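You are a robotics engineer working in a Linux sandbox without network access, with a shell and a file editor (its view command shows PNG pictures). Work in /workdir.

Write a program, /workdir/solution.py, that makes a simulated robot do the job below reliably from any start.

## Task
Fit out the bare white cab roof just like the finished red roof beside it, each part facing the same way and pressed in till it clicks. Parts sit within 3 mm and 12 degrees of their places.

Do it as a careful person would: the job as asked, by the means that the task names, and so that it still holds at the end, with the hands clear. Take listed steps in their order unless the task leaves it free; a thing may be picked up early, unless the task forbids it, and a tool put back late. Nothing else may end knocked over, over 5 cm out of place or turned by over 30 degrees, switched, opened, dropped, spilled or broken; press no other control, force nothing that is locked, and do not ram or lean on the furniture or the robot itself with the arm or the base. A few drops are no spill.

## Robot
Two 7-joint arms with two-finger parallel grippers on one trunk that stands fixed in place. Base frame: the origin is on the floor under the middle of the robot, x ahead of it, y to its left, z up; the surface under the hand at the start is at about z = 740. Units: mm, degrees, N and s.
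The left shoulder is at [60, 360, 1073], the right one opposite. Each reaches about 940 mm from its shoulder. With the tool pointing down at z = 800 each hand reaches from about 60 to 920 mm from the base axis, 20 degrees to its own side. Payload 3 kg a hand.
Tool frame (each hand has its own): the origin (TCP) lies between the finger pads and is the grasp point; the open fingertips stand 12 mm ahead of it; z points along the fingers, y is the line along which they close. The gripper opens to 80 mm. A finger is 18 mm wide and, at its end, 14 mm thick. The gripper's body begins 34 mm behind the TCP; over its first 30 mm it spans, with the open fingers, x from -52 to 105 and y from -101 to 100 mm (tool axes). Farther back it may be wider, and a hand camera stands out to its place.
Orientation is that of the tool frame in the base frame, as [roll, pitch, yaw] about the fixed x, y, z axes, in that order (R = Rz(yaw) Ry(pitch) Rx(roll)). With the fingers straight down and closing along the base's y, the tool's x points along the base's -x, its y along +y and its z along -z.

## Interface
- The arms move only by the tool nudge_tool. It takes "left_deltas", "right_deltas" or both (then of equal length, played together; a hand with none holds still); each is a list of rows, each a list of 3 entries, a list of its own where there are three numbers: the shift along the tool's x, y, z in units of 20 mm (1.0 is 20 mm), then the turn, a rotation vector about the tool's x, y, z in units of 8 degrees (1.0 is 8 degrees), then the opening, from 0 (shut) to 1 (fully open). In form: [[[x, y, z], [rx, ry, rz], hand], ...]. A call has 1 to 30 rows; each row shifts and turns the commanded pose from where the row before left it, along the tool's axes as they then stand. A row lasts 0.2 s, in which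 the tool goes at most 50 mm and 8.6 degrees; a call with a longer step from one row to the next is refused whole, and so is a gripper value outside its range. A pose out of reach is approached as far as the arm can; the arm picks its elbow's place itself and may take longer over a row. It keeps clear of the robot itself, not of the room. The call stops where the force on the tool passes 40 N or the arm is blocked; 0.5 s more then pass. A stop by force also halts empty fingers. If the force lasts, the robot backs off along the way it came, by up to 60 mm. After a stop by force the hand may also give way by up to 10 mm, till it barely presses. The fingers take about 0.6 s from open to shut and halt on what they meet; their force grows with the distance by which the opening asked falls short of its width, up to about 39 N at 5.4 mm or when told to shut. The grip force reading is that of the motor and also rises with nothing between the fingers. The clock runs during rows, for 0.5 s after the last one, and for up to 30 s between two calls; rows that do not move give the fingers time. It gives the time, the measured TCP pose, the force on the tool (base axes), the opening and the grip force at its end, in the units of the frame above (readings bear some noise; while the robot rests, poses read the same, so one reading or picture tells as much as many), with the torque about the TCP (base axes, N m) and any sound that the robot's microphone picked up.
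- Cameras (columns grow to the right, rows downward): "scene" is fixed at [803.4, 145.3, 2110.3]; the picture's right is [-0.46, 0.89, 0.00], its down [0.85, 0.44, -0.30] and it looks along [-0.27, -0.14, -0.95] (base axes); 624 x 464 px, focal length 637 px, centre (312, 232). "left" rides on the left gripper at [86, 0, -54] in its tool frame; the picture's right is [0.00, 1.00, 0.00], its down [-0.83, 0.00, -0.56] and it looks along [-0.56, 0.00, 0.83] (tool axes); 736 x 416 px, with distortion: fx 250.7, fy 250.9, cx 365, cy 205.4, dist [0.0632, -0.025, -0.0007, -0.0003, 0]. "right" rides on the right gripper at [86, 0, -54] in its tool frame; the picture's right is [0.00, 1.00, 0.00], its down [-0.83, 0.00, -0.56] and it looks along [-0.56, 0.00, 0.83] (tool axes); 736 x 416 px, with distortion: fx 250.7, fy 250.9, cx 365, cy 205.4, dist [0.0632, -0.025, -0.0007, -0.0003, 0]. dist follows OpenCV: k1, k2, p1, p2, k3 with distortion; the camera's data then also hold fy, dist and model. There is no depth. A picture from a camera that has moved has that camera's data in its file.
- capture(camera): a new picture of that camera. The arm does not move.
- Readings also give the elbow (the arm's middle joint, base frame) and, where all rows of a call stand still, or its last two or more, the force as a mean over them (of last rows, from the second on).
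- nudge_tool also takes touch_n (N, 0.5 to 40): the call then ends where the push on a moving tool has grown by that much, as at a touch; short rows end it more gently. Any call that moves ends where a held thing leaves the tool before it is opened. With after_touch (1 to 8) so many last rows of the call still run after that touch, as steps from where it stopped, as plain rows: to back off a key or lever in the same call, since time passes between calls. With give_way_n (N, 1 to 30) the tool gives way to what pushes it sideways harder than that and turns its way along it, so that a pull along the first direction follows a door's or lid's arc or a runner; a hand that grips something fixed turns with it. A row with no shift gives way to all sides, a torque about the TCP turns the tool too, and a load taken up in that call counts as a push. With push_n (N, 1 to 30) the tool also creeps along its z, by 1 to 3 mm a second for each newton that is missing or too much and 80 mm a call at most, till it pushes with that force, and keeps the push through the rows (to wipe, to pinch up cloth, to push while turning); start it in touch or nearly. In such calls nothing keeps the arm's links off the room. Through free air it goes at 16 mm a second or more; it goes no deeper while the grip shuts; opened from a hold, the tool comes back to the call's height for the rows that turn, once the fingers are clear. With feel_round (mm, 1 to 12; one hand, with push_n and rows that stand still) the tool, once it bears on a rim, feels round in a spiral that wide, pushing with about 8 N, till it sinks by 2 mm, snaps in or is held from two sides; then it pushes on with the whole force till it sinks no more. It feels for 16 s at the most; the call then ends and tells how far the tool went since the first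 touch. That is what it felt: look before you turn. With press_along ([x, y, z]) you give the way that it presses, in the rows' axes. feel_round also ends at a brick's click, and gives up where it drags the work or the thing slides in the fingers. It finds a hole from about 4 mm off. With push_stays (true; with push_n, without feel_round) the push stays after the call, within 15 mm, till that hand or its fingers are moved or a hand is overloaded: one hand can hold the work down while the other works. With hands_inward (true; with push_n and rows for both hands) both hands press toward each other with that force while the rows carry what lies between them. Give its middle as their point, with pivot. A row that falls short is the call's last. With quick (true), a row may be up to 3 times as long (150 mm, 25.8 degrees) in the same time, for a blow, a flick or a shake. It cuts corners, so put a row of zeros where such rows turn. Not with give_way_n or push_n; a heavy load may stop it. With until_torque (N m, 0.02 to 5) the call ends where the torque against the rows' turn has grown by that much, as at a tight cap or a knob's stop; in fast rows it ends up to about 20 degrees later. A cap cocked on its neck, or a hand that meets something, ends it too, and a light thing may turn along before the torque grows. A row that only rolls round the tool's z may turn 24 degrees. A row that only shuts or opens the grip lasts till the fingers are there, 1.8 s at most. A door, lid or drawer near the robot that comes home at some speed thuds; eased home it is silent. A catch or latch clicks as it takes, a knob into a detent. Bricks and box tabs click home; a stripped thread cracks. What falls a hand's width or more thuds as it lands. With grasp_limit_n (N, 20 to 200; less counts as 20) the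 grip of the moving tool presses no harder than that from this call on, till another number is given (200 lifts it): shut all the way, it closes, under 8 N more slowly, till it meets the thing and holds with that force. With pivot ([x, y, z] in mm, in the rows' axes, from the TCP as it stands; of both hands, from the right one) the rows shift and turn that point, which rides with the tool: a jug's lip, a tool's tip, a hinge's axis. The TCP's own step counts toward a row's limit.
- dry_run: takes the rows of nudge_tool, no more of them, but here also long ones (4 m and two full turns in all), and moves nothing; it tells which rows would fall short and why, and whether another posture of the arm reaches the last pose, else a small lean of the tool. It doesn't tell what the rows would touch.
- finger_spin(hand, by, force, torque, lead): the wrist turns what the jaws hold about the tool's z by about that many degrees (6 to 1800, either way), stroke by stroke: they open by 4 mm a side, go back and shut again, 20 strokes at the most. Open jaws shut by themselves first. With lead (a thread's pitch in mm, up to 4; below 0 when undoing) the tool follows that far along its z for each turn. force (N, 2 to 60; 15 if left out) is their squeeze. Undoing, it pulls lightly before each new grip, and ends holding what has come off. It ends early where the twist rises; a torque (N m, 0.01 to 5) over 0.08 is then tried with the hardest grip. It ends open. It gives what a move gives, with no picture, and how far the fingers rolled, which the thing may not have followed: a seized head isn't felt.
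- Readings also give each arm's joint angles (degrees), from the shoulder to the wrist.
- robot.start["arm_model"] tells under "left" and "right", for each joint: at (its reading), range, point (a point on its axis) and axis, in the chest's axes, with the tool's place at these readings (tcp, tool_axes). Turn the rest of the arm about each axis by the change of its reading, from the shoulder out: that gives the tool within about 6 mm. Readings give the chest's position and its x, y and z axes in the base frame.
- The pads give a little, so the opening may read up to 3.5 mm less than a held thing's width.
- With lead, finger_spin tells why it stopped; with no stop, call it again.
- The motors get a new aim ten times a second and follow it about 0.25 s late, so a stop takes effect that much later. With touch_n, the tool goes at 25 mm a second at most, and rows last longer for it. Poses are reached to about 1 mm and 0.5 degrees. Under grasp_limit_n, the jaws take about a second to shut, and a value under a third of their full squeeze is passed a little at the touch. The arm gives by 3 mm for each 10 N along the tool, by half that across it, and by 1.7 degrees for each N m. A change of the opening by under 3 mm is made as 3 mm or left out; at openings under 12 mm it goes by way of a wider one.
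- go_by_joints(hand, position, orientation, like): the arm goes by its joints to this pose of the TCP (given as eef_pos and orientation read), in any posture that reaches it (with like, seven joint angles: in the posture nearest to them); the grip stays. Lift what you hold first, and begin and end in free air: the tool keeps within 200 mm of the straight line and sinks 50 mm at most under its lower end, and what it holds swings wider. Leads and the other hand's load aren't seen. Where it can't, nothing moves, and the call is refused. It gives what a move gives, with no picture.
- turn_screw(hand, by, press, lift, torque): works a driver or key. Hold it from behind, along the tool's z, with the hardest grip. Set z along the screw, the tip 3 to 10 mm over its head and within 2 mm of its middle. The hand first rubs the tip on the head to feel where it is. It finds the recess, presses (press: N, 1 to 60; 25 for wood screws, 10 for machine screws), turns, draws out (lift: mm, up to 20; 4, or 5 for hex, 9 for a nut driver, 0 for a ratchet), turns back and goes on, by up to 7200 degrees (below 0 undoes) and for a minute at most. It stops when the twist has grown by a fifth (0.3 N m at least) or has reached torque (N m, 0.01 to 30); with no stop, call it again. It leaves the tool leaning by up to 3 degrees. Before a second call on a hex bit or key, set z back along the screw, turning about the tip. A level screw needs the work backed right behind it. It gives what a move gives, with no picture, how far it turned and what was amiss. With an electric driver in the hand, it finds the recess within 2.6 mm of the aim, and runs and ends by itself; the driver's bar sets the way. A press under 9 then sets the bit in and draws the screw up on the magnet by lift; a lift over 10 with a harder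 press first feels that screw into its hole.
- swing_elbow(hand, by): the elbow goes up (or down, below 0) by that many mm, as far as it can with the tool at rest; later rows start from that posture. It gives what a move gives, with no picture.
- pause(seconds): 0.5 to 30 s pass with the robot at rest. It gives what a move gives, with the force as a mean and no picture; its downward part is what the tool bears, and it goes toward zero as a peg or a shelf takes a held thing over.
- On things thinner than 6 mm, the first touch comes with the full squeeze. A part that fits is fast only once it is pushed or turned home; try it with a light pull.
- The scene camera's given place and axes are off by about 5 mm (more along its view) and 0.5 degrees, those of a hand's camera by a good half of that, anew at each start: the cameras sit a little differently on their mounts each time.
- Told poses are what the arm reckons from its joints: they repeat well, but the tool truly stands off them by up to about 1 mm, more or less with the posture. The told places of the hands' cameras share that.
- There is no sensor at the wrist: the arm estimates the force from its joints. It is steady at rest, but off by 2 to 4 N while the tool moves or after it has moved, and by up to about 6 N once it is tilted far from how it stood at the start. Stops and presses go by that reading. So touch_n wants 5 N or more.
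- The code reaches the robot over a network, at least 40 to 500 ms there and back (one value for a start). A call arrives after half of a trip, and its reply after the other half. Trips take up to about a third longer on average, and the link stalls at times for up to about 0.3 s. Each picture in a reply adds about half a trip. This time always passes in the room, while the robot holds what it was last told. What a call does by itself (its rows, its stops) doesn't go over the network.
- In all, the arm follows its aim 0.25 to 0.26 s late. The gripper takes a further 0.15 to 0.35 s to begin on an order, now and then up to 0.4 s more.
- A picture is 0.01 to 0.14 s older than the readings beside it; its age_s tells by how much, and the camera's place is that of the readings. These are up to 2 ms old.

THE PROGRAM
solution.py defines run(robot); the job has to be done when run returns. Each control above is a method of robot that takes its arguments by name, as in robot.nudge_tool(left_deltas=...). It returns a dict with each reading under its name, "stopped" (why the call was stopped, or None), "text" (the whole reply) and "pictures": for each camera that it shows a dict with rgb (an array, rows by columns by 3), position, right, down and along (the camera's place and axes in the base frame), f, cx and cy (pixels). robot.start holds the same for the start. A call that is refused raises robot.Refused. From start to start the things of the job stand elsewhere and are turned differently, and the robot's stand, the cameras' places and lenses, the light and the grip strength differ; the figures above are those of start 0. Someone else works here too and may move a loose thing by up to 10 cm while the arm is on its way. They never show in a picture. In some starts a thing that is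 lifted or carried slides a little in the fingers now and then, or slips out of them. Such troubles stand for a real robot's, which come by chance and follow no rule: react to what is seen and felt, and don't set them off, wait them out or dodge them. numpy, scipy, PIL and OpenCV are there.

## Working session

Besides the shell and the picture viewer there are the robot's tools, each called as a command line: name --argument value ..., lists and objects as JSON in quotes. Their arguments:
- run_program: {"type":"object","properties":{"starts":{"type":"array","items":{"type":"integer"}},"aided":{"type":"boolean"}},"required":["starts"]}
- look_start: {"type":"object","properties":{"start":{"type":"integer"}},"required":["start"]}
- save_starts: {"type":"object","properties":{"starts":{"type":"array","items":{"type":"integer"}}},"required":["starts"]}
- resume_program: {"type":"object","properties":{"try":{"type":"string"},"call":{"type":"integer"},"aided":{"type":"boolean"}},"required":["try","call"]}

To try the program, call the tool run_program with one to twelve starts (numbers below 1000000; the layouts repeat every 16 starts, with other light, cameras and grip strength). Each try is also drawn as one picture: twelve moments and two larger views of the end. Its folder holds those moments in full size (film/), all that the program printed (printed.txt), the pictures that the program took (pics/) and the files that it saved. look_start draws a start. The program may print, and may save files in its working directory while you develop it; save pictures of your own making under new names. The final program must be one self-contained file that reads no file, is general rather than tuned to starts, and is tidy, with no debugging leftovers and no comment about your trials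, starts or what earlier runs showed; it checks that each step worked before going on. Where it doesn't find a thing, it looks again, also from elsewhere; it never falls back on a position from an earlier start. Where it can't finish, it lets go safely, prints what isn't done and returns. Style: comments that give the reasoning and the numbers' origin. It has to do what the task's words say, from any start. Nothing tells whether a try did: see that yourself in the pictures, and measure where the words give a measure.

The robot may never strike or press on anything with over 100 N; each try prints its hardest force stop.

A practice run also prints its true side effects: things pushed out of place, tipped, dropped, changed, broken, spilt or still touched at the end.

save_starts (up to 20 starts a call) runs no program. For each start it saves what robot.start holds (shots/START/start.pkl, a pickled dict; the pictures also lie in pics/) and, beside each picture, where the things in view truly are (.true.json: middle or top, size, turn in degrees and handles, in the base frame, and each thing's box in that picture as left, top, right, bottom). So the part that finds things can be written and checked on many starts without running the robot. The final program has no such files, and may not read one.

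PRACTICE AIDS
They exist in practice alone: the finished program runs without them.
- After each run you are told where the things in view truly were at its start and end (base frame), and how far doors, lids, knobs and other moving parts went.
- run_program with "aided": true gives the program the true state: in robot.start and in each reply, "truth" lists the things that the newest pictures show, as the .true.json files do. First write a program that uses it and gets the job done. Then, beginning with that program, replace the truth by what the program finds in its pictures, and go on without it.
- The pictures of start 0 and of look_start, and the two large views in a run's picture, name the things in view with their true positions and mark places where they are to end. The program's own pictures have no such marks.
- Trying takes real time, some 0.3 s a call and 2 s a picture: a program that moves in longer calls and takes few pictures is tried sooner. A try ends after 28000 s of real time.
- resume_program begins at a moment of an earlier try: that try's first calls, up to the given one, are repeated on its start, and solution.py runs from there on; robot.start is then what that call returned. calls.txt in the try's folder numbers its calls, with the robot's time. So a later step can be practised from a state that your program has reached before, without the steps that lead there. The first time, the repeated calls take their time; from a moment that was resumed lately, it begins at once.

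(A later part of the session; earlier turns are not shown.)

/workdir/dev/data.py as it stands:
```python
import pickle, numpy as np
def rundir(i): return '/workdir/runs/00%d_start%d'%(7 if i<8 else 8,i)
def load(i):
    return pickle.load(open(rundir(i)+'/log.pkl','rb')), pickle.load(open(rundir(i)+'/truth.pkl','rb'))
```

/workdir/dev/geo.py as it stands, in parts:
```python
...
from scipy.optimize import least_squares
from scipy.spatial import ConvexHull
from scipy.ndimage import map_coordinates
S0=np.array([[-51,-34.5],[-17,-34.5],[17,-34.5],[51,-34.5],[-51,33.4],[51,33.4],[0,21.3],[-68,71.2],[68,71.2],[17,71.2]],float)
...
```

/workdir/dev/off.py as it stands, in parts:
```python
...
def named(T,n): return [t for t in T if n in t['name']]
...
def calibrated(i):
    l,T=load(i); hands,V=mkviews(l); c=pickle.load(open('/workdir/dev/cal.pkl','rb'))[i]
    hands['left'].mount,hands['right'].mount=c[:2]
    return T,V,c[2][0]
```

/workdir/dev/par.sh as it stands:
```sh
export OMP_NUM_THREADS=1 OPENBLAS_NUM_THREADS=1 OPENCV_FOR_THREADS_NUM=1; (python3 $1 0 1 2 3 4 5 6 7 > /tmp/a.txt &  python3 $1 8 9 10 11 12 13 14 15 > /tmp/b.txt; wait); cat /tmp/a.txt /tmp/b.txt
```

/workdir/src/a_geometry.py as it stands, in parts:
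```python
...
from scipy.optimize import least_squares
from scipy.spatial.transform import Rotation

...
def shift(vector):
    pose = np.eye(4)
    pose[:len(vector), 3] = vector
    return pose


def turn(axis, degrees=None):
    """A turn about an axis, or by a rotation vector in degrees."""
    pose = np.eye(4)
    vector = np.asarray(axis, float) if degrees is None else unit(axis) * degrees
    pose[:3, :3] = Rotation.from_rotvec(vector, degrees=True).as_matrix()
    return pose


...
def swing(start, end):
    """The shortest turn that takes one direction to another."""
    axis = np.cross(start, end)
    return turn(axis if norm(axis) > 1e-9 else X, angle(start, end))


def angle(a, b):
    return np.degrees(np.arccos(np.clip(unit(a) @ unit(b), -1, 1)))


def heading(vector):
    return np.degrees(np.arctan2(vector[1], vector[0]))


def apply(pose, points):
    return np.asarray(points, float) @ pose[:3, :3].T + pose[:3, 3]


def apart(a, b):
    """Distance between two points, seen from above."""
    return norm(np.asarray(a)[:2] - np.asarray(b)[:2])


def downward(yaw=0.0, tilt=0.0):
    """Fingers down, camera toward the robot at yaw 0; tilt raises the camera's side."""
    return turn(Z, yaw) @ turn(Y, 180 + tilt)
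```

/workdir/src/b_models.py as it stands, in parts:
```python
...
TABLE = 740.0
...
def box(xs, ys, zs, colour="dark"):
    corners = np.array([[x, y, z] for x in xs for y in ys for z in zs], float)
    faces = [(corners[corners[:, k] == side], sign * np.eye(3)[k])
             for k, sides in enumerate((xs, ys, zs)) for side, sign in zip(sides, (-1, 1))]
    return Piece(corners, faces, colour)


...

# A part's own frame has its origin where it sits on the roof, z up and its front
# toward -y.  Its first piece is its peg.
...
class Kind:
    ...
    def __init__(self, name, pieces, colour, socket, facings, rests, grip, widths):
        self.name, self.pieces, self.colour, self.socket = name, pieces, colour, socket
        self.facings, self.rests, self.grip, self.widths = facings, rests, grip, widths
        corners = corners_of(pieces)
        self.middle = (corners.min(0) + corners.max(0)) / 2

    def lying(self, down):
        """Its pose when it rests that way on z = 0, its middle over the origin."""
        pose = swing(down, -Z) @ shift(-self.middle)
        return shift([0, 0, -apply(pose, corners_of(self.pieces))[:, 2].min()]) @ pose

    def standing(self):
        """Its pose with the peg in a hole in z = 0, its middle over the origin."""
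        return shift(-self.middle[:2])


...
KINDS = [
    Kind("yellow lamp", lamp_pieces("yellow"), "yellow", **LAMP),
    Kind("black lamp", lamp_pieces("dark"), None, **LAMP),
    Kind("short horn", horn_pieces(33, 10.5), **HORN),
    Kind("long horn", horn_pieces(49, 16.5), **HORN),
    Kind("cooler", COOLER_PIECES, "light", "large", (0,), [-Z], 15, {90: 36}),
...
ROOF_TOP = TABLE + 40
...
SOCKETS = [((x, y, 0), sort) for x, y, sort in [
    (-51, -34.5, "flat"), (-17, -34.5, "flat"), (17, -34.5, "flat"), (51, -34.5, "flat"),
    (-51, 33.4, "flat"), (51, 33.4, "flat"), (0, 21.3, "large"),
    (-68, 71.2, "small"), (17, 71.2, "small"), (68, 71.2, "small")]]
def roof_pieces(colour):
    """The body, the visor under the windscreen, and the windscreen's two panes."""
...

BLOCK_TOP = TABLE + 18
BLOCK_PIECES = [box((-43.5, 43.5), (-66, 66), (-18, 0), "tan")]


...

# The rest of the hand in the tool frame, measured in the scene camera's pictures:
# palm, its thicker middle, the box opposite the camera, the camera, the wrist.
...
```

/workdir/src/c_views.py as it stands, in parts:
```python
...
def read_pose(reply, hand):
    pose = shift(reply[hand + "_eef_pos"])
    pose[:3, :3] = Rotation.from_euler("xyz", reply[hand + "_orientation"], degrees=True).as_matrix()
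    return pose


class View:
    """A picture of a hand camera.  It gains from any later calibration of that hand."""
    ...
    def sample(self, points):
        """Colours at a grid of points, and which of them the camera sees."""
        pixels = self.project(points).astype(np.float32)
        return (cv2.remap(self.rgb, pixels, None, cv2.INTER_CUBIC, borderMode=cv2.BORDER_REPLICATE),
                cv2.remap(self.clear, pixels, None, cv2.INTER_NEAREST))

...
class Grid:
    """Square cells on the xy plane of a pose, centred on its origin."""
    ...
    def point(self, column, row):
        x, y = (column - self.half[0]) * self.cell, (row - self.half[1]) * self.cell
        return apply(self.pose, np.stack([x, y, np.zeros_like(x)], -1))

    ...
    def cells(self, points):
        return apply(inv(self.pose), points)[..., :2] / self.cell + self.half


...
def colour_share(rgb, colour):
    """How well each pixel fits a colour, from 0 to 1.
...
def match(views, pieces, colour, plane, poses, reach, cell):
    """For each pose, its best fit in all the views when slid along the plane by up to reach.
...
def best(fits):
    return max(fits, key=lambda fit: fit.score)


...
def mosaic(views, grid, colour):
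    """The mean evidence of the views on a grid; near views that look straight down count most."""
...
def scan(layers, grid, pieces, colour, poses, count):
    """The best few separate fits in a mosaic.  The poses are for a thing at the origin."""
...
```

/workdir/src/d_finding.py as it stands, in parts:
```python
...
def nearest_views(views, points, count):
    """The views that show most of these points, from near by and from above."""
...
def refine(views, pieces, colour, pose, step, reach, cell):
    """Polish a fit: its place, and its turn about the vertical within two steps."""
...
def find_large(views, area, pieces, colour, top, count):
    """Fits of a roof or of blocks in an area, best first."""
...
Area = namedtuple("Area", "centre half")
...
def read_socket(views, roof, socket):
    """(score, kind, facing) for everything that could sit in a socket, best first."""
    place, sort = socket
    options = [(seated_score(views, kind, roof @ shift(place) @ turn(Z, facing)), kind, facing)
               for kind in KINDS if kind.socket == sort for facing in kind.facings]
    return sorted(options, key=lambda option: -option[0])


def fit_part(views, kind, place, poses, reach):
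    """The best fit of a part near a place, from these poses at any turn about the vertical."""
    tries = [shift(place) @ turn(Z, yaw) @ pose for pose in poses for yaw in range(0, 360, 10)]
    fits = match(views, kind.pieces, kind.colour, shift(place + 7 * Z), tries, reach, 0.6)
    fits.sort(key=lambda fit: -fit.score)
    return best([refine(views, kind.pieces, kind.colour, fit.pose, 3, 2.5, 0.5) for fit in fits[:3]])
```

View /workdir/v/a.png

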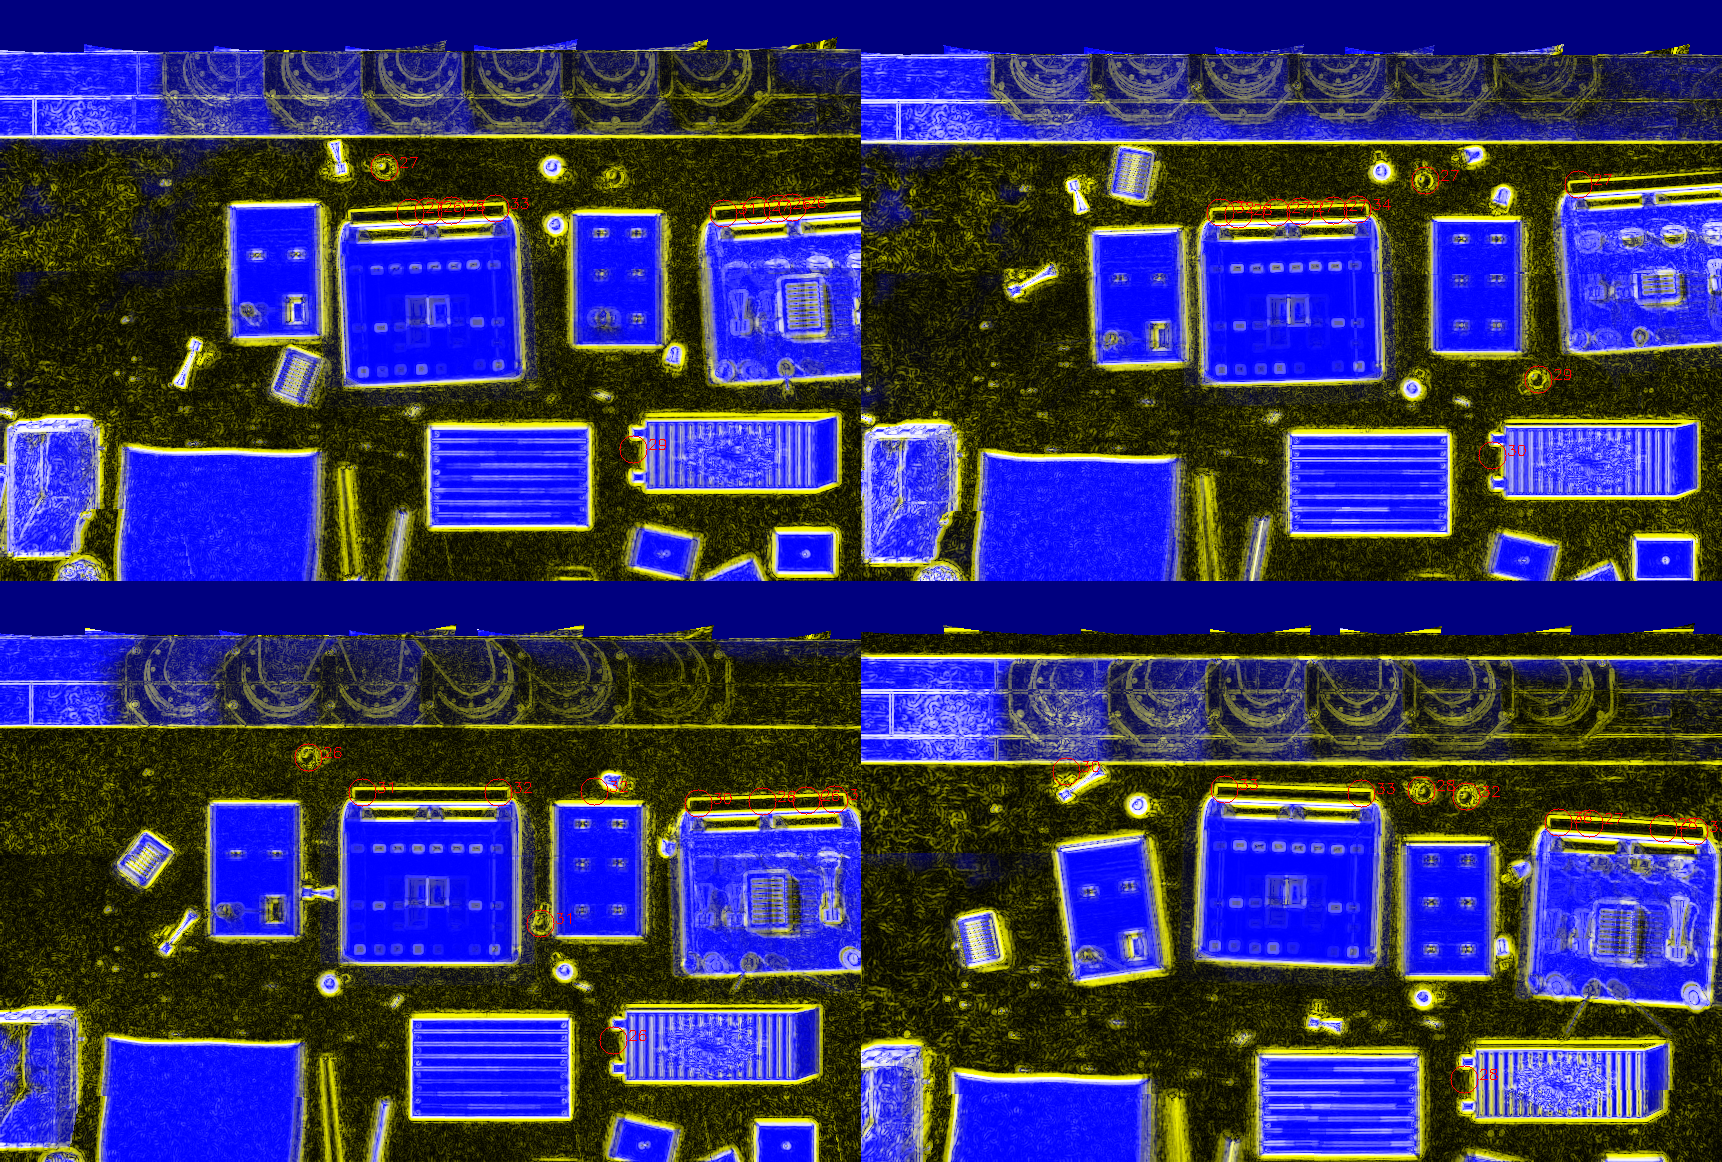

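```bash
cd /workdir
cat > src/e_arms.py <<'EOF'
# ---------------------------------------------------------------------- arms

class Trouble(Exception):
    """A step did not work; the job goes on from a fresh look."""


class Hand:
    def __init__(self, name, start):
        self.name, self.side = name, 1 if name == "left" else -1
        self.shoulder = np.array([60, 360 * self.side, 1073])
        self.mount = CAMERA_MOUNT
        self.aim = read_pose(start, name)  # the commanded pose, from which rows count
        self.opening = min(start[name + "_gripper_width"], 80)
        self.roof = None  # the white roof's pose as this arm reckons it
        self.holds = None  # (kind, its pose in the tool frame)
        self.home = shift([400, 470 * self.side, 1000]) @ downward()

    def wrist(self, pose):
        """A pose's lean from the vertical as a rotation vector, and its yaw.

        The last joint turns 164 degrees either way.  The yaw is counted from the middle
        of that range, 45 degrees off the arm's own direction, and that middle comes last.
        """
        lean = swing(-Z, pose[:3, 2])
        middle = heading(pose[:3, 3] - self.shoulder) - 45 * self.side
        yaw = heading(-(inv(lean) @ pose)[:3, 0]) - middle
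        return Rotation.from_matrix(lean[:3, :3]).as_rotvec(degrees=True), (yaw + 180) % 360 - 180, middle

    def reaches(self, pose):
        """Whether a near upright pose is in reach: 790 from the shoulder, with some to spare."""
        wrist = apply(pose, -200 * Z)
        return 190 < apart(wrist, self.shoulder) < 778 and abs(self.wrist(pose)[1]) < 154

    def path(self, start, goal, count):
        """Poses along the straight line, turning the way round that the wrist allows."""
        (lean0, yaw0, middle0), (lean1, yaw1, middle1) = self.wrist(start), self.wrist(goal)
        return [shift(start[:3, 3] + share * (goal - start)[:3, 3]) @ turn(lean0 + share * (lean1 - lean0))
                @ downward(yaw0 + middle0 + share * (yaw1 + middle1 - yaw0 - middle0))
                for share in np.arange(1, count + 1) / count]


def rows_through(start, poses, opening):
    """The rows of nudge_tool that lead through the poses (20 mm and 8 degrees a unit)."""
    rows = []
    for pose in poses:
        step, start = inv(start) @ pose, pose
        spin = Rotation.from_matrix(step[:3, :3]).as_rotvec(degrees=True)
        rows.append([(step[:3, 3] / 20).tolist(), (spin / 8).tolist(), float(opening / 80)])
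    return rows


class Arms:
    """Moves, grips and pictures, each checked."""

    def __init__(self, robot):
        self.robot, self.reply = robot, robot.start
        self.hands = self.left, self.right = Hand("left", robot.start), Hand("right", robot.start)

    def other(self, hand):
        return self.right if hand is self.left else self.left

    def pose(self, hand):
        return read_pose(self.reply, hand.name)

    def width(self, hand):
        return self.reply[hand.name + "_gripper_width"]

    def play(self, paths, **options):
        """Run the hands along their paths; returns why the robot stopped early, if it did."""
        for first in range(0, max(map(len, paths.values())), 30):
            rows = {hand.name + "_deltas": rows_through(hand.aim, path[first:first + 30], hand.opening)
                    for hand, path in paths.items()}
            self.reply = self.robot.nudge_tool(**rows, **options)
            # After these the robot drops its commanded pose for the measured one.
            reset = self.reply["stopped"] or "push_n" in options or "out of reach" in self.reply["text"]
            for hand, path in paths.items():
                hand.aim = self.pose(hand) if reset else path[first:first + 30][-1]
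            if self.reply["stopped"]:
                return self.reply["stopped"]
        return None

    def steps(self, goals, pace):
        """Paths of equal length in rows of at most pace mm and 8.2 degrees (8.6 are allowed)."""
        count = int(max(norm((goal - hand.aim)[:3, 3]) for hand, goal in goals.items()) / pace) + 1
        while True:
            paths = {hand: hand.path(hand.aim, goal, count) for hand, goal in goals.items()}
            largest = max(8 * norm(row[1]) for hand, path in paths.items()
                          for row in rows_through(hand.aim, path, 0))
            if largest <= 8.2:
                return paths
            count = int(count * largest / 8.2) + 1

    def move(self, goals, pace=45):
        """Move through free air and come to rest."""
        paths = {hand: path + 2 * path[-1:] for hand, path in self.steps(goals, pace).items()}
        stopped = self.play(paths)
        self.check_loads()
        if stopped:
            raise Trouble(f"a move was stopped: {stopped}")

    def go(self, hand, goal, pace=45):
        """Move one hand, which has to arrive."""
        self.move({hand: goal}, pace)
        if norm((self.pose(hand) - goal)[:3, 3]) > 3 or angle(self.pose(hand)[:3, 0], goal[:3, 0]) > 3:
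            raise Trouble(f"the {hand.name} hand fell short of its goal")

    def creep(self, hand, goal, force=7):
        """Move slowly till a touch; returns how far short of the goal that left the hand."""
        stopped = self.play(self.steps({hand: goal}, 4), touch_n=force)
        self.check_loads()
        return norm((self.pose(hand) - goal)[:3, 3]) if stopped else 0.0

    def set_jaws(self, hand, opening):
        hand.opening = opening
        self.play({hand: [hand.aim] * 2})

    def check_loads(self):
        """Shut jaws that held a part read under 0.6 once it has slipped out."""
        for hand in self.hands:
            if hand.holds and self.width(hand) < 0.6:
                name, hand.holds = hand.holds[0].name, None
                raise Trouble(f"the {name} slipped out of the {hand.name} hand")

    def look(self, hand):
        picture = self.robot.capture(camera=hand.name)["pictures"][hand.name]
        return View(picture, hand, self.pose(hand), self.width(hand))


def camera_at(position, yaw=0.0, tilt=0.0):
    """The tool pose that puts the camera at a position."""
    return shift(position) @ downward(yaw, tilt) @ shift(-CAMERA_MOUNT[:3, 3])


EOF
cat > dev/x1.py <<'EOF'
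def run(robot):
    A=Arms(robot); h=A.left
    red=[t for t in robot.start['truth'] if t['name']=='finished cab roof'][0]
    RR=shift([*red['centre'][:2],780])@turn(Z,red['yaw']); knob=apply(RR,[17,71.2,78])
    A.move({A.right:A.right.home}); h.opening=0
    r=robot.dry_run(left_deltas=rows_through(h.aim,[shift([600,200,900])@downward(-100),shift([900,200,900])@downward(-100),shift([600,200,900])@downward(-190),shift([600,200,900])@downward(-250)],0)); print({k:v for k,v in r.items() if k not in('truth',)})
    r=robot.dry_run(left_deltas=rows_through(h.aim,[shift([600,200,900])@downward(-100)],0)); print({k:v for k,v in r.items() if k not in('truth',)})
    sets=[[(x,0) for x in(14,18,22,26,30,34,40,50,60,70,80,90,100,106,112)],[(x,y) for y in(22,30,45) for x in(14,18,21,24,28,32,40,60,90)],[(-x,y) for y in(0,20,45) for x in(14,18,21,24,28,32,40,50,56)],[(x,y) for y in(70,92,100,105) for x in(0,14,18,21,24,28)]]
    k={(556,-79):0,(610,80):1,(648,90):2,(458,-13):3}[tuple(int(a) for a in [t for t in robot.start['truth'] if t['name']=='bare cab roof'][0]['centre'][:2])]
    for x,y in sets[k]:
        # fingers behind the rear edge of the roof
        yaw=min(np.arange(-190,100,10),key=lambda w: (apply(downward(w),[x,y,0])[0] if h.reaches(shift(knob)@downward(w)@shift([-x,-y,0])) else 1e9))
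        P=shift(knob)@downward(yaw)@shift([-x,-y,0])
        A.move({h:shift([0,0,25])@P}) if abs(h.wrist(h.aim)[1]-h.wrist(P)[1])>5 or h.aim[2,3]>850 else None
        A.move({h:shift([0,0,-24])@P})
        s=A.creep(h,shift([0,0,-62])@P,5)
        print((x,y),'%.1f'%(A.pose(h)[2,3]-858),'touch' if s else 'free',np.round(A.reply['left_ft_force'],0))
        A.move({h:shift([0,0,25 if s>30 else -24])@shift(h.aim[:2,3]-P[:2,3])@P})
        A.move({h:shift([0,0,25])@P})
EOF
cat src/*.py dev/x1.py > solution.py
```

```text
(no output)
```

run_program --starts '[0,1,2,3]' --aided true

```text
start 0: the program ran to its end; ended at 147 s after 78 calls; force stops 0; side effects: none; picture: runs/009_start0/film.png
truly, at the start (base frame, mm): bare cab roof middle [556.0, -79.0, 760.0], turned -87.0 degrees; spot lamp middle [436.0, 49.0, 746.0], turned -29.0 degrees; spot lamp middle [432.0, -131.0, 746.0], turned 163.0 degrees; spot lamp middle [446.0, 101.0, 746.0], turned -154.0 degrees; spot lamp middle [497.0, 46.0, 746.0], turned -103.0 degrees; long air horn middle [630.0, -315.0, 747.0], turned 84.0 degrees; short air horn middle [426.0, -177.0, 747.0], turned -51.0 degrees; beacon middle [584.0, 93.0, 765.0], turned -168.0 degrees; beacon middle [627.0, 163.0, 748.0], turned 95.0 degrees; roof cooler middle [640.0, -213.0, 751.0], turned 69.0 degrees; aerial middle [577.0, -261.0, 793.0], turned -89.0 degrees; lamp block middle [545.0, 108.0, 749.0], turned -90.0 degrees; horn block middle [536.0, -234.0, 749.0], turned -89.0 degrees; finished cab roof middle [553.0, 288.0, 799.0], turned -86.0 degrees; loading ramp middle [720.0, 227.0, 746.0], turned -90.0 degrees; spare floor panel middle [745.0, 0.0, 744.0], turned -90.0 degrees
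truly, at the end (base frame, mm): bare cab roof middle [556.0, -79.0, 760.0], turned -87.0 degrees; spot lamp middle [436.0, 49.0, 746.0], turned -29.0 degrees; spot lamp middle [432.0, -131.0, 746.0], turned 163.0 degrees; spot lamp middle [446.0, 101.0, 746.0], turned -154.0 degrees; spot lamp middle [497.0, 46.0, 746.0], turned -103.0 degrees; long air horn middle [630.0, -315.0, 747.0], turned 84.0 degrees; short air horn middle [426.0, -177.0, 747.0], turned -51.0 degrees; beacon middle [584.0, 93.0, 765.0], turned -168.0 degrees; beacon middle [627.0, 163.0, 748.0], turned 95.0 degrees; roof cooler middle [640.0, -213.0, 751.0], turned 69.0 degrees; aerial middle [577.0, -261.0, 793.0], turned -89.0 degrees; loading ramp middle [720.0, 227.0, 746.0], turned -90.0 degrees; white bracket blank middle [825.0, 300.0, 742.0], turned -90.0 degrees; red bracket blank middle [862.0, 228.0, 742.0], turned -66.0 degrees; plywood bracket blank middle [825.0, 155.0, 742.0], turned -103.0 degrees; finished cab roof middle [553.0, 288.0, 799.0], turned -86.0 degrees
{'stopped': None, 'text': 'left hand would fall short: row 2, 3 (row 2: the arm is stretched; short by 50.0 mm and 0.0 degrees; another posture of the arm reaches the last pose)', 'left hand would fall short': 'row 2, 3 (row 2: the arm is stretched; short by 50.0 mm and 0.0 degrees; another posture of the arm reaches the last pose)', 'pictures': {}}
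{'stopped': None, 'text': 'every row is in reach', 'every row is in reach': '', 'pictures': {}}
(14, 0) -34.7 touch [ 0. -2.  3.]
(18, 0) -35.8 touch [ 1. -2.  2.]
(22, 0) -62.2 free [-0. -2.  2.]
(26, 0) -61.5 free [-1. -2.  2.]
(30, 0) -62.2 free [ 2. -1.  4.]
(34, 0) -62.1 free [ 1. -2.  2.]
(40, 0) -61.6 free [-2. -2.  2.]
(50, 0) -61.9 free [-0. -2.  3.]
(60, 0) -62.2 free [ 0. -1.  2.]
(70, 0) -61.6 free [-1. -3.  2.]
(80, 0) -59.4 touch [ 2. -2.  2.]
(90, 0) -51.7 touch [ 0. -2.  5.]
(100, 0) -54.0 touch [-2. -1.  3.]
(106, 0) -61.9 free [-1. -2.  1.]
(112, 0) -61.7 free [ 0. -1.  0.]

start 1: the program ran to its end; ended at 208 s after 138 calls; force stops 0; side effects: none; picture: runs/009_start1/film.png
truly, at the start (base frame, mm): bare cab roof middle [610.0, 80.0, 760.0], turned -82.0 degrees; spot lamp middle [478.0, 54.0, 746.0], turned 15.0 degrees; spot lamp middle [670.0, 222.0, 746.0], turned 0.0 degrees; spot lamp middle [482.0, 108.0, 746.0], turned -170.0 degrees; spot lamp middle [496.0, 227.0, 746.0], turned -92.0 degrees; long air horn middle [546.0, -150.0, 747.0], turned 122.0 degrees; short air horn middle [469.0, 9.0, 747.0], turned 110.0 degrees; beacon middle [679.0, 264.0, 748.0], turned 128.0 degrees; beacon middle [503.0, 267.0, 748.0], turned -125.0 degrees; roof cooler middle [681.0, -214.0, 751.0], turned -34.0 degrees; aerial middle [634.0, -114.0, 793.0], turned -84.0 degrees; horn block middle [591.0, -90.0, 749.0], turned -84.0 degrees; finished cab roof middle [598.0, 424.0, 799.0], turned -94.0 degrees; lamp block middle [595.0, 258.0, 749.0], turned -90.0 degrees; loading ramp middle [770.0, 377.0, 746.0], turned -90.0 degrees
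truly, at the end (base frame, mm): bare cab roof middle [610.0, 80.0, 760.0], turned -82.0 degrees; spot lamp middle [478.0, 54.0, 746.0], turned 15.0 degrees; spot lamp middle [670.0, 222.0, 746.0], turned 0.0 degrees; spot lamp middle [482.0, 108.0, 746.0], turned -170.0 degrees; spot lamp middle [496.0, 227.0, 746.0], turned -92.0 degrees; long air horn middle [546.0, -150.0, 747.0], turned 122.0 degrees; short air horn middle [469.0, 9.0, 747.0], turned 110.0 degrees; beacon middle [679.0, 264.0, 748.0], turned 128.0 degrees; beacon middle [503.0, 267.0, 748.0], turned -125.0 degrees; roof cooler middle [681.0, -214.0, 751.0], turned -34.0 degrees; aerial middle [634.0, -114.0, 793.0], turned -84.0 degrees; loading ramp middle [770.0, 377.0, 746.0], turned -90.0 degrees; white bracket blank middle [875.0, 450.0, 742.0], turned -90.0 degrees; finished cab roof middle [599.0, 424.0, 799.0], turned -95.0 degrees; red bracket blank middle [912.0, 378.0, 742.0], turned -66.0 degrees; plywood bracket blank middle [875.0, 305.0, 742.0], turned -103.0 degrees
{'stopped': None, 'text': 'left hand would fall short: row 2, 3 (row 2: the arm is stretched; short by 50.0 mm and 0.0 degrees; another posture of the arm reaches the last pose)', 'left hand would fall short': 'row 2, 3 (row 2: the arm is stretched; short by 50.0 mm and 0.0 degrees; another posture of the arm reaches the last pose)', 'pictures': {}}
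{'stopped': None, 'text': 'every row is in reach', 'every row is in reach': '', 'pictures': {}}
(14, 22) -34.2 touch [-1.  1. -0.]
(18, 22) -35.9 touch [-1.  2. -1.]
(21, 22) -44.0 touch [ 0.  2. -1.]
(24, 22) -62.1 free [ 0.  3. -0.]
(28, 22) -62.0 free [-0.  1.  1.]
(32, 22) -62.0 free [-2.  1.  1.]
(40, 22) -61.5 free [0. 2. 1.]
(60, 22) -61.9 free [-2.  1.  1.]
(90, 22) -61.9 free [-0.  1.  0.]
(14, 30) -34.1 touch [1. 1. 2.]
(18, 30) -35.5 touch [ 1.  1. -1.]
(21, 30) -62.1 free [0. 1. 1.]
(24, 30) -62.3 free [1. 3. 0.]
(28, 30) -62.3 free [-1.  2. -1.]
(32, 30) -61.9 free [-1.  2.  1.]
(40, 30) -61.6 free [-0.  2.  1.]
(60, 30) -61.6 free [-0.  1.  1.]
(90, 30) -61.7 free [ 0.  0. -0.]
(14, 45) -34.2 touch [1. 2. 0.]
(18, 45) -42.2 touch [ 0.  4. -2.]
(21, 45) -62.3 free [-1.  2.  0.]
(24, 45) -62.3 free [-1.  1. -0.]
(28, 45) -61.8 free [ 1.  1. -2.]
(32, 45) -61.7 free [ 0.  1. -0.]
(40, 45) -61.7 free [-2.  0. -0.]
(60, 45) -61.9 free [1. 1. 0.]
(90, 45) -62.3 free [-1.  1. -1.]

start 2: the program ran to its end; ended at 271 s after 142 calls; force stops 0; side effects: none; picture: runs/009_start2/film.png
truly, at the start (base frame, mm): bare cab roof middle [648.0, 90.0, 760.0], turned -90.0 degrees; spot lamp middle [649.0, 201.0, 746.0], turned 38.0 degrees; spot lamp middle [512.0, 203.0, 746.0], turned -173.0 degrees; spot lamp middle [749.0, 197.0, 746.0], turned -1.0 degrees; spot lamp middle [745.0, 252.0, 746.0], turned -16.0 degrees; long air horn middle [628.0, -202.0, 747.0], turned 105.0 degrees; short air horn middle [688.0, -124.0, 747.0], turned 172.0 degrees; beacon middle [521.0, 343.0, 748.0], turned 130.0 degrees; beacon middle [512.0, 8.0, 748.0], turned -156.0 degrees; roof cooler middle [742.0, -52.0, 751.0], turned 150.0 degrees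; aerial middle [641.0, -98.0, 793.0], turned -86.0 degrees; lamp block middle [645.0, 258.0, 749.0], turned -90.0 degrees; finished cab roof middle [648.0, 428.0, 799.0], turned -87.0 degrees; loading ramp middle [820.0, 377.0, 746.0], turned -90.0 degrees; horn block middle [600.0, -72.0, 749.0], turned -86.0 degrees; spare floor panel middle [845.0, 150.0, 744.0], turned -90.0 degrees
truly, at the end (base frame, mm): bare cab roof middle [648.0, 90.0, 760.0], turned -90.0 degrees; spot lamp middle [649.0, 201.0, 746.0], turned 38.0 degrees; spot lamp middle [512.0, 203.0, 746.0], turned -173.0 degrees; spot lamp middle [749.0, 197.0, 746.0], turned -1.0 degrees; spot lamp middle [745.0, 252.0, 746.0], turned -16.0 degrees; long air horn middle [628.0, -202.0, 747.0], turned 105.0 degrees; short air horn middle [688.0, -124.0, 747.0], turned 172.0 degrees; beacon middle [521.0, 343.0, 748.0], turned 130.0 degrees; beacon middle [512.0, 8.0, 748.0], turned -156.0 degrees; roof cooler middle [742.0, -52.0, 751.0], turned 150.0 degrees; aerial middle [641.0, -98.0, 793.0], turned -86.0 degrees; loading ramp middle [820.0, 377.0, 746.0], turned -90.0 degrees; finished cab roof middle [648.0, 428.0, 799.0], turned -87.0 degrees; white bracket blank middle [925.0, 450.0, 742.0], turned -90.0 degrees; red bracket blank middle [962.0, 378.0, 742.0], turned -66.0 degrees; plywood bracket blank middle [925.0, 305.0, 742.0], turned -103.0 degrees
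{'stopped': None, 'text': 'left hand would fall short: row 2, 3 (row 2: the arm is stretched; short by 50.0 mm and 0.0 degrees; another posture of the arm reaches the last pose)', 'left hand would fall short': 'row 2, 3 (row 2: the arm is stretched; short by 50.0 mm and 0.0 degrees; another posture of the arm reaches the last pose)', 'pictures': {}}
{'stopped': None, 'text': 'every row is in reach', 'every row is in reach': '', 'pictures': {}}
(-14, 0) -34.1 touch [-0.  2. -0.]
(-18, 0) -35.3 touch [ 2.  1. -1.]
(-21, 0) -62.1 free [ 0. -0. -0.]
(-24, 0) -62.3 free [-1.  1. -2.]
(-28, 0) -62.0 free [-1.  0.  1.]
(-32, 0) -44.5 touch [-1. -1. -0.]
(-40, 0) -45.0 touch [ 0.  2. -2.]
(-50, 0) -45.1 touch [ 1.  0. -0.]
(-56, 0) -62.1 free [-1.  2.  0.]
(-14, 20) -34.0 touch [-1.  2. -2.]
(-18, 20) -38.2 touch [ 4.  3. -1.]
(-21, 20) -62.2 free [ 0. -0. -1.]
(-24, 20) -32.7 touch [-2. -1.  1.]
(-28, 20) -61.6 free [-0.  1. -2.]
(-32, 20) -61.9 free [-1.  2.  0.]
(-40, 20) -62.0 free [-0.  0. -2.]
(-50, 20) -61.4 free [-1.  2. -1.]
(-56, 20) -61.6 free [ 1.  1. -2.]
(-14, 45) -33.7 touch [0. 2. 0.]
(-18, 45) -35.7 touch [-0. -1. -1.]
(-21, 45) -62.3 free [-1.  0. -1.]
(-24, 45) -61.8 free [ 0.  2. -1.]
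(-28, 45) -62.3 free [-2.  2. -1.]
(-32, 45) -61.9 free [-1.  0.  1.]
(-40, 45) -62.1 free [-0.  0. -0.]
(-50, 45) -61.9 free [-0.  1.  1.]
(-56, 45) -62.0 free [-1.  0.  0.]

start 3: the program ran to its end; ended at 213 s after 123 calls; force stops 0; side effects: none; picture: runs/009_start3/film.png
truly, at the start (base frame, mm): bare cab roof middle [458.0, -13.0, 760.0], turned -89.0 degrees; spot lamp middle [301.0, 30.0, 746.0], turned 52.0 degrees; spot lamp middle [315.0, 251.0, 746.0], turned 94.0 degrees; spot lamp middle [344.0, -91.0, 746.0], turned 171.0 degrees; spot lamp middle [355.0, 103.0, 746.0], turned 128.0 degrees; long air horn middle [560.0, -259.0, 747.0], turned 68.0 degrees; short air horn middle [461.0, -265.0, 747.0], turned -168.0 degrees; beacon middle [550.0, 172.0, 748.0], turned -47.0 degrees; beacon middle [310.0, 106.0, 748.0], turned 174.0 degrees; roof cooler middle [363.0, -276.0, 751.0], turned -154.0 degrees; aerial middle [479.0, -201.0, 793.0], turned -94.0 degrees; loading ramp middle [620.0, 277.0, 746.0], turned -90.0 degrees; finished cab roof middle [444.0, 343.0, 799.0], turned -92.0 degrees; yellow duster middle [722.0, -244.0, 740.0], its own corners [[623.0, -140.0, 741.0], [617.0, -338.0, 741.0], [816.0, -344.0, 742.0], [822.0, -147.0, 741.0]], 100% lying open; stray screw middle [564.0, 143.0, 742.0], turned -111.0 degrees; model skip middle [630.0, -395.0, 763.0], turned 0.0 degrees
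truly, at the end (base frame, mm): bare cab roof middle [458.0, -13.0, 760.0], turned -89.0 degrees; spot lamp middle [301.0, 30.0, 746.0], turned 52.0 degrees; spot lamp middle [315.0, 251.0, 746.0], turned 94.0 degrees; spot lamp middle [344.0, -91.0, 746.0], turned 171.0 degrees; spot lamp middle [355.0, 103.0, 746.0], turned 128.0 degrees; long air horn middle [560.0, -259.0, 747.0], turned 68.0 degrees; short air horn middle [461.0, -265.0, 747.0], turned -168.0 degrees; beacon middle [550.0, 172.0, 748.0], turned -47.0 degrees; beacon middle [310.0, 106.0, 748.0], turned 174.0 degrees; roof cooler middle [363.0, -276.0, 751.0], turned -154.0 degrees; aerial middle [479.0, -201.0, 793.0], turned -94.0 degrees; loading ramp middle [620.0, 277.0, 746.0], turned -90.0 degrees; white bracket blank middle [725.0, 350.0, 742.0], turned -90.0 degrees; finished cab roof middle [445.0, 342.0, 799.0], turned -93.0 degrees; red bracket blank middle [762.0, 278.0, 742.0], turned -66.0 degrees; plywood bracket blank middle [725.0, 205.0, 742.0], turned -103.0 degrees
{'stopped': None, 'text': 'left hand would fall short: row 2, 3 (row 2: the arm is stretched; short by 50.0 mm and 0.0 degrees; another posture of the arm reaches the last pose)', 'left hand would fall short': 'row 2, 3 (row 2: the arm is stretched; short by 50.0 mm and 0.0 degrees; another posture of the arm reaches the last pose)', 'pictures': {}}
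{'stopped': None, 'text': 'every row is in reach', 'every row is in reach': '', 'pictures': {}}
(0, 70) -34.5 touch [ 0. -0.  1.]
(14, 70) -33.5 touch [1. 0. 1.]
(18, 70) -37.2 touch [1. 1. 0.]
(21, 70) -47.1 touch [ 1.  1. -1.]
(24, 70) -61.2 free [-1.  0.  1.]
(28, 70) -61.2 free [-0.  0.  2.]
(0, 92) -34.3 touch [1. 0. 1.]
(14, 92) -33.8 touch [ 0. -0.  1.]
(18, 92) -46.4 touch [1. 2. 0.]
(21, 92) -46.8 touch [0. 0. 0.]
(24, 92) -62.3 free [-0. -1.  1.]
(28, 92) -61.9 free [-0.  1.  1.]
(0, 100) -37.4 touch [1. 1. 2.]
(14, 100) -39.9 touch [ 0.  2. -0.]
(18, 100) -47.0 touch [ 2.  2. -0.]
(21, 100) -62.0 free [0. 1. 1.]
(24, 100) -62.0 free [1. 0. 2.]
(28, 100) -61.9 free [0. 0. 2.]
(0, 105) -62.0 free [0. 0. 1.]
(14, 105) -61.9 free [0. 1. 1.]
(18, 105) -62.0 free [0. 2. 2.]
(21, 105) -62.4 free [-0.  0.  2.]
(24, 105) -61.5 free [1. 0. 1.]
(28, 105) -61.6 free [1. 1. 1.]
```

```bash
cd /workdir
python3 - <<'EOF'
s=open('src/b_models.py').read()
i=s.index('# The rest of the hand in the tool frame')
s=s[:i]+'''def hand_boxes(opening):
    """The room a hand needs as it advances: rows of (least x, most x, most |y|, most z).

    The pads, three steps of the widening fingers, the palm, the box opposite the camera,
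    the camera, its bracket, the palm's thick back, the wrist.  Found by touching a knob.
    """
    half = opening / 2
    return np.array([(-9, 9, half + 14, 12), (-10.5, 10.5, half + 18, -6), (-10.5, 10.5, half + 21, -11),
                     (-10.5, 10.5, half + 25, -16), (-18, 18, 102, -33), (-54, 0, 18, -44),
                     (76, 106, 18, -51), (0, 110, 24, -62), (-32, 32, 102, -62), (-48, 48, 48, -105)])


'''
s=s.replace('''# A part's own frame has''','''def surface_of(pieces, spacing):
    """Points all over the pieces, about that far apart."""
    points = []
    for piece in pieces:
        if len(piece.faces) != 1:
            for a, b, c in piece.corners[ConvexHull(piece.corners).simplices]:
                count = int(max(norm(a - b), norm(b - c), norm(c - a)) / spacing) + 1
                i, j = np.tril_indices(count + 1)
                points.append(a + np.outer(i / count, b - a) + np.outer(j / count, c - b))
    points = np.vstack(points)
    return points[np.unique(np.round(points / spacing), axis=0, return_index=True)[1]]


# A part's own frame has''')
s=s.replace('''        self.middle = (corners.min(0) + corners.max(0)) / 2
''','''        self.middle = (corners.min(0) + corners.max(0)) / 2
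        self.surface = surface_of(pieces, 1.0)
''')
s=s.replace('''BLOCK_TOP = TABLE + 18
BLOCK_PIECES = [box((-43.5, 43.5), (-66, 66), (-18, 0), "tan")]
''','''ROOF_SURFACE = surface_of(roof_pieces("light"), 3.0)
BLOCK_TOP = TABLE + 18
BLOCK_PIECES = [box((-43.5, 43.5), (-66, 66), (-18, 0), "tan")]
BLOCK_SURFACE = surface_of(BLOCK_PIECES, 3.0)
''')
open('src/b_models.py','w').write(s)
s=open('src/a_geometry.py').read()
s=s.replace("from scipy.spatial.transform","from scipy.spatial import ConvexHull\nfrom scipy.spatial.transform")
open('src/a_geometry.py','w').write(s)
EOF
cat > src/f_scene.py <<'EOF'
# --------------------------------------------------------------------- scene

class Part:
    """A loose part: its kind, its pose, the height it rests on and how well it was seen."""

    def __init__(self, kind, pose, level, score):
        self.kind, self.pose, self.level, self.score = kind, pose, level, score
        self.failures = 0

    @property
    def middle(self):
        return apply(self.pose, self.kind.middle)

    @property
    def upright(self):
        return angle(self.pose[:3, 2], Z) < 25


def within(pose, half, points):
    """Which points lie, seen from above, in a rectangle about a pose."""
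    return (np.abs(apply(inv(pose), points)[..., :2]) < half).all(-1)


ROOF_HALF, BLOCK_HALF = np.array([88, 84]), np.array([43.5, 66])


class Scene:
    """What is known of the table."""

    def __init__(self):
        self.views = []  # the latest survey
        self.white = self.red = None
        self.blocks, self.loose = [], []
        self.pattern = {}  # socket: (kind, facing), as on the red roof
        self.fitted = set()
        self.clutter = np.zeros((0, 3))

    def seat(self, roof, socket):
        return roof @ shift(socket[0]) @ turn(Z, self.pattern[socket][1])

    def open_sockets(self, kind=None):
        return [socket for socket, (wanted, _) in self.pattern.items()
                if socket not in self.fitted and kind in (None, wanted)]

    def level_at(self, point):
        """The height of the known top under a point."""
        if any(within(roof, ROOF_HALF, point) for roof in (self.white, self.red)):
            return ROOF_TOP
        return BLOCK_TOP if any(within(block, BLOCK_HALF, point) for block in self.blocks) else TABLE

    def obstacles(self, near, level=TABLE, without=None):
        """Points on all that stands higher than level within a hand's span of a place."""
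        things = [(ROOF_SURFACE, roof) for roof in (self.white, self.red)]
        things += [(BLOCK_SURFACE, block) for block in self.blocks]
        things += [(part.kind.surface[::3], part.pose) for part in self.loose if part is not without]
        things += [(self.pattern[socket][0].surface[::3], self.seat(roof, socket))
                   for roof, sockets in ((self.red, self.pattern), (self.white, self.fitted))
                   for socket in sockets]
        points = np.vstack([self.clutter, *[apply(pose, surface) for surface, pose in things]])
        reach = norm(points[:, :2] - near[:2], axis=1)
        # Only the fingers come lower than 30 mm over the level, and they stay within 80.
        return points[(points[:, 2] > level + 1.5) & (reach < np.where(points[:, 2] > level + 30, 170, 90))]

    def find_parts(self, views, area, kinds):
        """Loose parts of these kinds on the table, the blocks or the roofs within an area."""
        tops = [(TABLE, area)] + [(BLOCK_TOP, Area(block[:2, 3], 75)) for block in self.blocks]
        found = []
        for level, patch in tops:
            mosaics = {}
            for kind in kinds:
                rests = [kind.lying(down) for down in kind.rests] + [kind.standing()] * (level == BLOCK_TOP)
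                # The mosaic is sharp in one plane: that of a flat top, else 9 mm up.
                height = 22 if kind.socket == "large" else 9
                grid = Grid(shift([*patch.centre, level + height]), patch.half, 1.0)
                if (height, kind.colour) not in mosaics:
                    mosaics[height, kind.colour] = mosaic(views, grid, kind.colour)
                poses = [shift(level * Z) @ turn(Z, yaw) @ rest for rest in rests for yaw in range(0, 360, 15)]
                rough = scan(mosaics[height, kind.colour], grid, kind.pieces, kind.colour, poses, 40)
                places = [place for fit in rough if fit.score > -0.12
                          if self.level_at(place := apply(fit.pose, kind.middle)) == level]
                for place in places[:(len(self.open_sockets(kind)) + 1) * (1 if kind.colour else 2)]:
                    place = np.array([*place[:2], level])
                    near = nearest_views(views, Grid(shift(place + 7 * Z), 12, 6).points().reshape(-1, 3), 3)
                    fit = fit_part(near, kind, place, rests, 10, 0.8)
                    found.append(Part(kind, fit.pose, level, fit.score))
        parts = []
        for part in sorted(found, key=lambda part: -part.score):
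            if all(apart(part.middle, other.middle) > 14 for other in parts):
                parts.append(part)
        return parts

    def find_clutter(self, area):
        """Points on whatever else shows against the dark table.

        Heights are not measured: small things count as stray screws, others as 45 mm tall.
        """
        grid = Grid(shift([*area.centre, TABLE + 3]), area.half, 1.5)
        points = grid.points()
        lit, seen = np.ones(grid.shape), np.zeros(grid.shape, bool)
        for view in self.views:
            rgb, sees = view.sample(points)
            lit = np.where(sees, np.minimum(lit, 1 - colour_share(rgb, "dark")), lit)
            seen |= sees > 0
        other = (lit > 0.5) & seen
        for pose, half in [(self.white, ROOF_HALF), (self.red, ROOF_HALF), *[(b, BLOCK_HALF) for b in self.blocks]]:
            other &= ~within(pose, half + 8, points)
        for part in self.loose:
            cover = np.zeros(grid.shape, np.uint8)
            outline = cv2.convexHull(grid.cells(apply(part.pose, part.kind.surface)).astype(np.int32))
            other &= cv2.dilate(cv2.fillConvexPoly(cover, outline, 1), np.ones((5, 5))) == 0
        labels, count = ndimage.label(other)
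        areas = np.bincount(labels.ravel())[labels] * grid.cell ** 2
        # Specks of paint are smaller than 14 square mm.  What lies nearer the robot than
        # the roofs by over 100 mm and is large is the floor beyond the table's edge.
        floor = (areas > 150) & (points[..., 0] < min(self.white[0, 3], self.red[0, 3]) - 100)
        points[..., 2] = TABLE + np.where(areas > 150, 45, 6)
        return points[other & (areas > 14) & ~floor]


EOF
python3 - <<'EOF'
s=open('/workdir/src/d_finding.py').read()
old=s[s.index('def fit_part'):]
new='''def fit_part(views, kind, place, rests, reach, cell):
    """The best fit of a part near a place, resting in one of these ways, turned anyhow."""
    tries = [shift(place) @ turn(Z, yaw) @ rest for rest in rests for yaw in range(0, 360, 12)]
    fits = match(views, kind.pieces, kind.colour, shift(place + 8 * Z), tries, reach, cell)
    fits.sort(key=lambda fit: -fit.score)
    return best([refine(views, kind.pieces, kind.colour, fit.pose, 3, 2.5, cell) for fit in fits[:2]])


'''
s=s.replace(old,new); open('/workdir/src/d_finding.py','w').write(s)
EOF
cat > dev/p12.py <<'EOF'
exec(open('/workdir/dev/off.py').read())
for i in map(int,sys.argv[1:]):
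    T,V,roof=calibrated(i); S=Scene(); S.views=[v for v in V if v.tag=='survey']; t0=time.time(); S.white=roof
    W=[v for v in V if v.tag in('over','survey')]; area=Area(roof[:2,3],(300,520))
    S.red=find_large(W,area,roof_pieces('red'),'red',ROOF_TOP,1)[0].pose
    S.blocks=[b.pose for b in find_large(W,area,BLOCK_PIECES,'tan',BLOCK_TOP,2)]
    S.pattern={s:read_socket(W,S.red,s)[0][1:] for s in SOCKETS}
    area=Area(roof[:2,3],(270,420)); P=S.find_parts(S.views,area,KINDS); s=''
    for k in KINDS:
        nm={'ye':'lamp','bl':'lamp','sh':'short','lo':'long','co':'cooler','be':'beacon','ae':'aerial'}[k.name[:2]]
        s+=' | '+k.name[:2]+' '+' '.join('%.0f%s'%(100*p.score,'*' if min(apart(t['centre'],p.middle) for t in named(T,nm))<5 else '') for p in P if p.kind is k)
        S.loose+=[p for p in P if p.kind is k][:len(S.open_sockets(k))]
    S.clutter=S.find_clutter(area)
    print(i,s,'%.0fs'%(time.time()-t0),flush=True)
    pickle.dump(dict(white=S.white,red=S.red,blocks=S.blocks,clutter=S.clutter,pattern={s:(k.name,f) for s,(k,f) in S.pattern.items()},loose=[(p.kind.name,p.pose,p.level,p.score) for p in S.loose]),open('/workdir/dev/scene%d.pkl'%i,'wb'))
EOF
bash dev/par.sh dev/p12.py
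```

```text
Still running in the background as job /tmp/bash_jobs.1000/f561a6451f3d (pid 2827).
```

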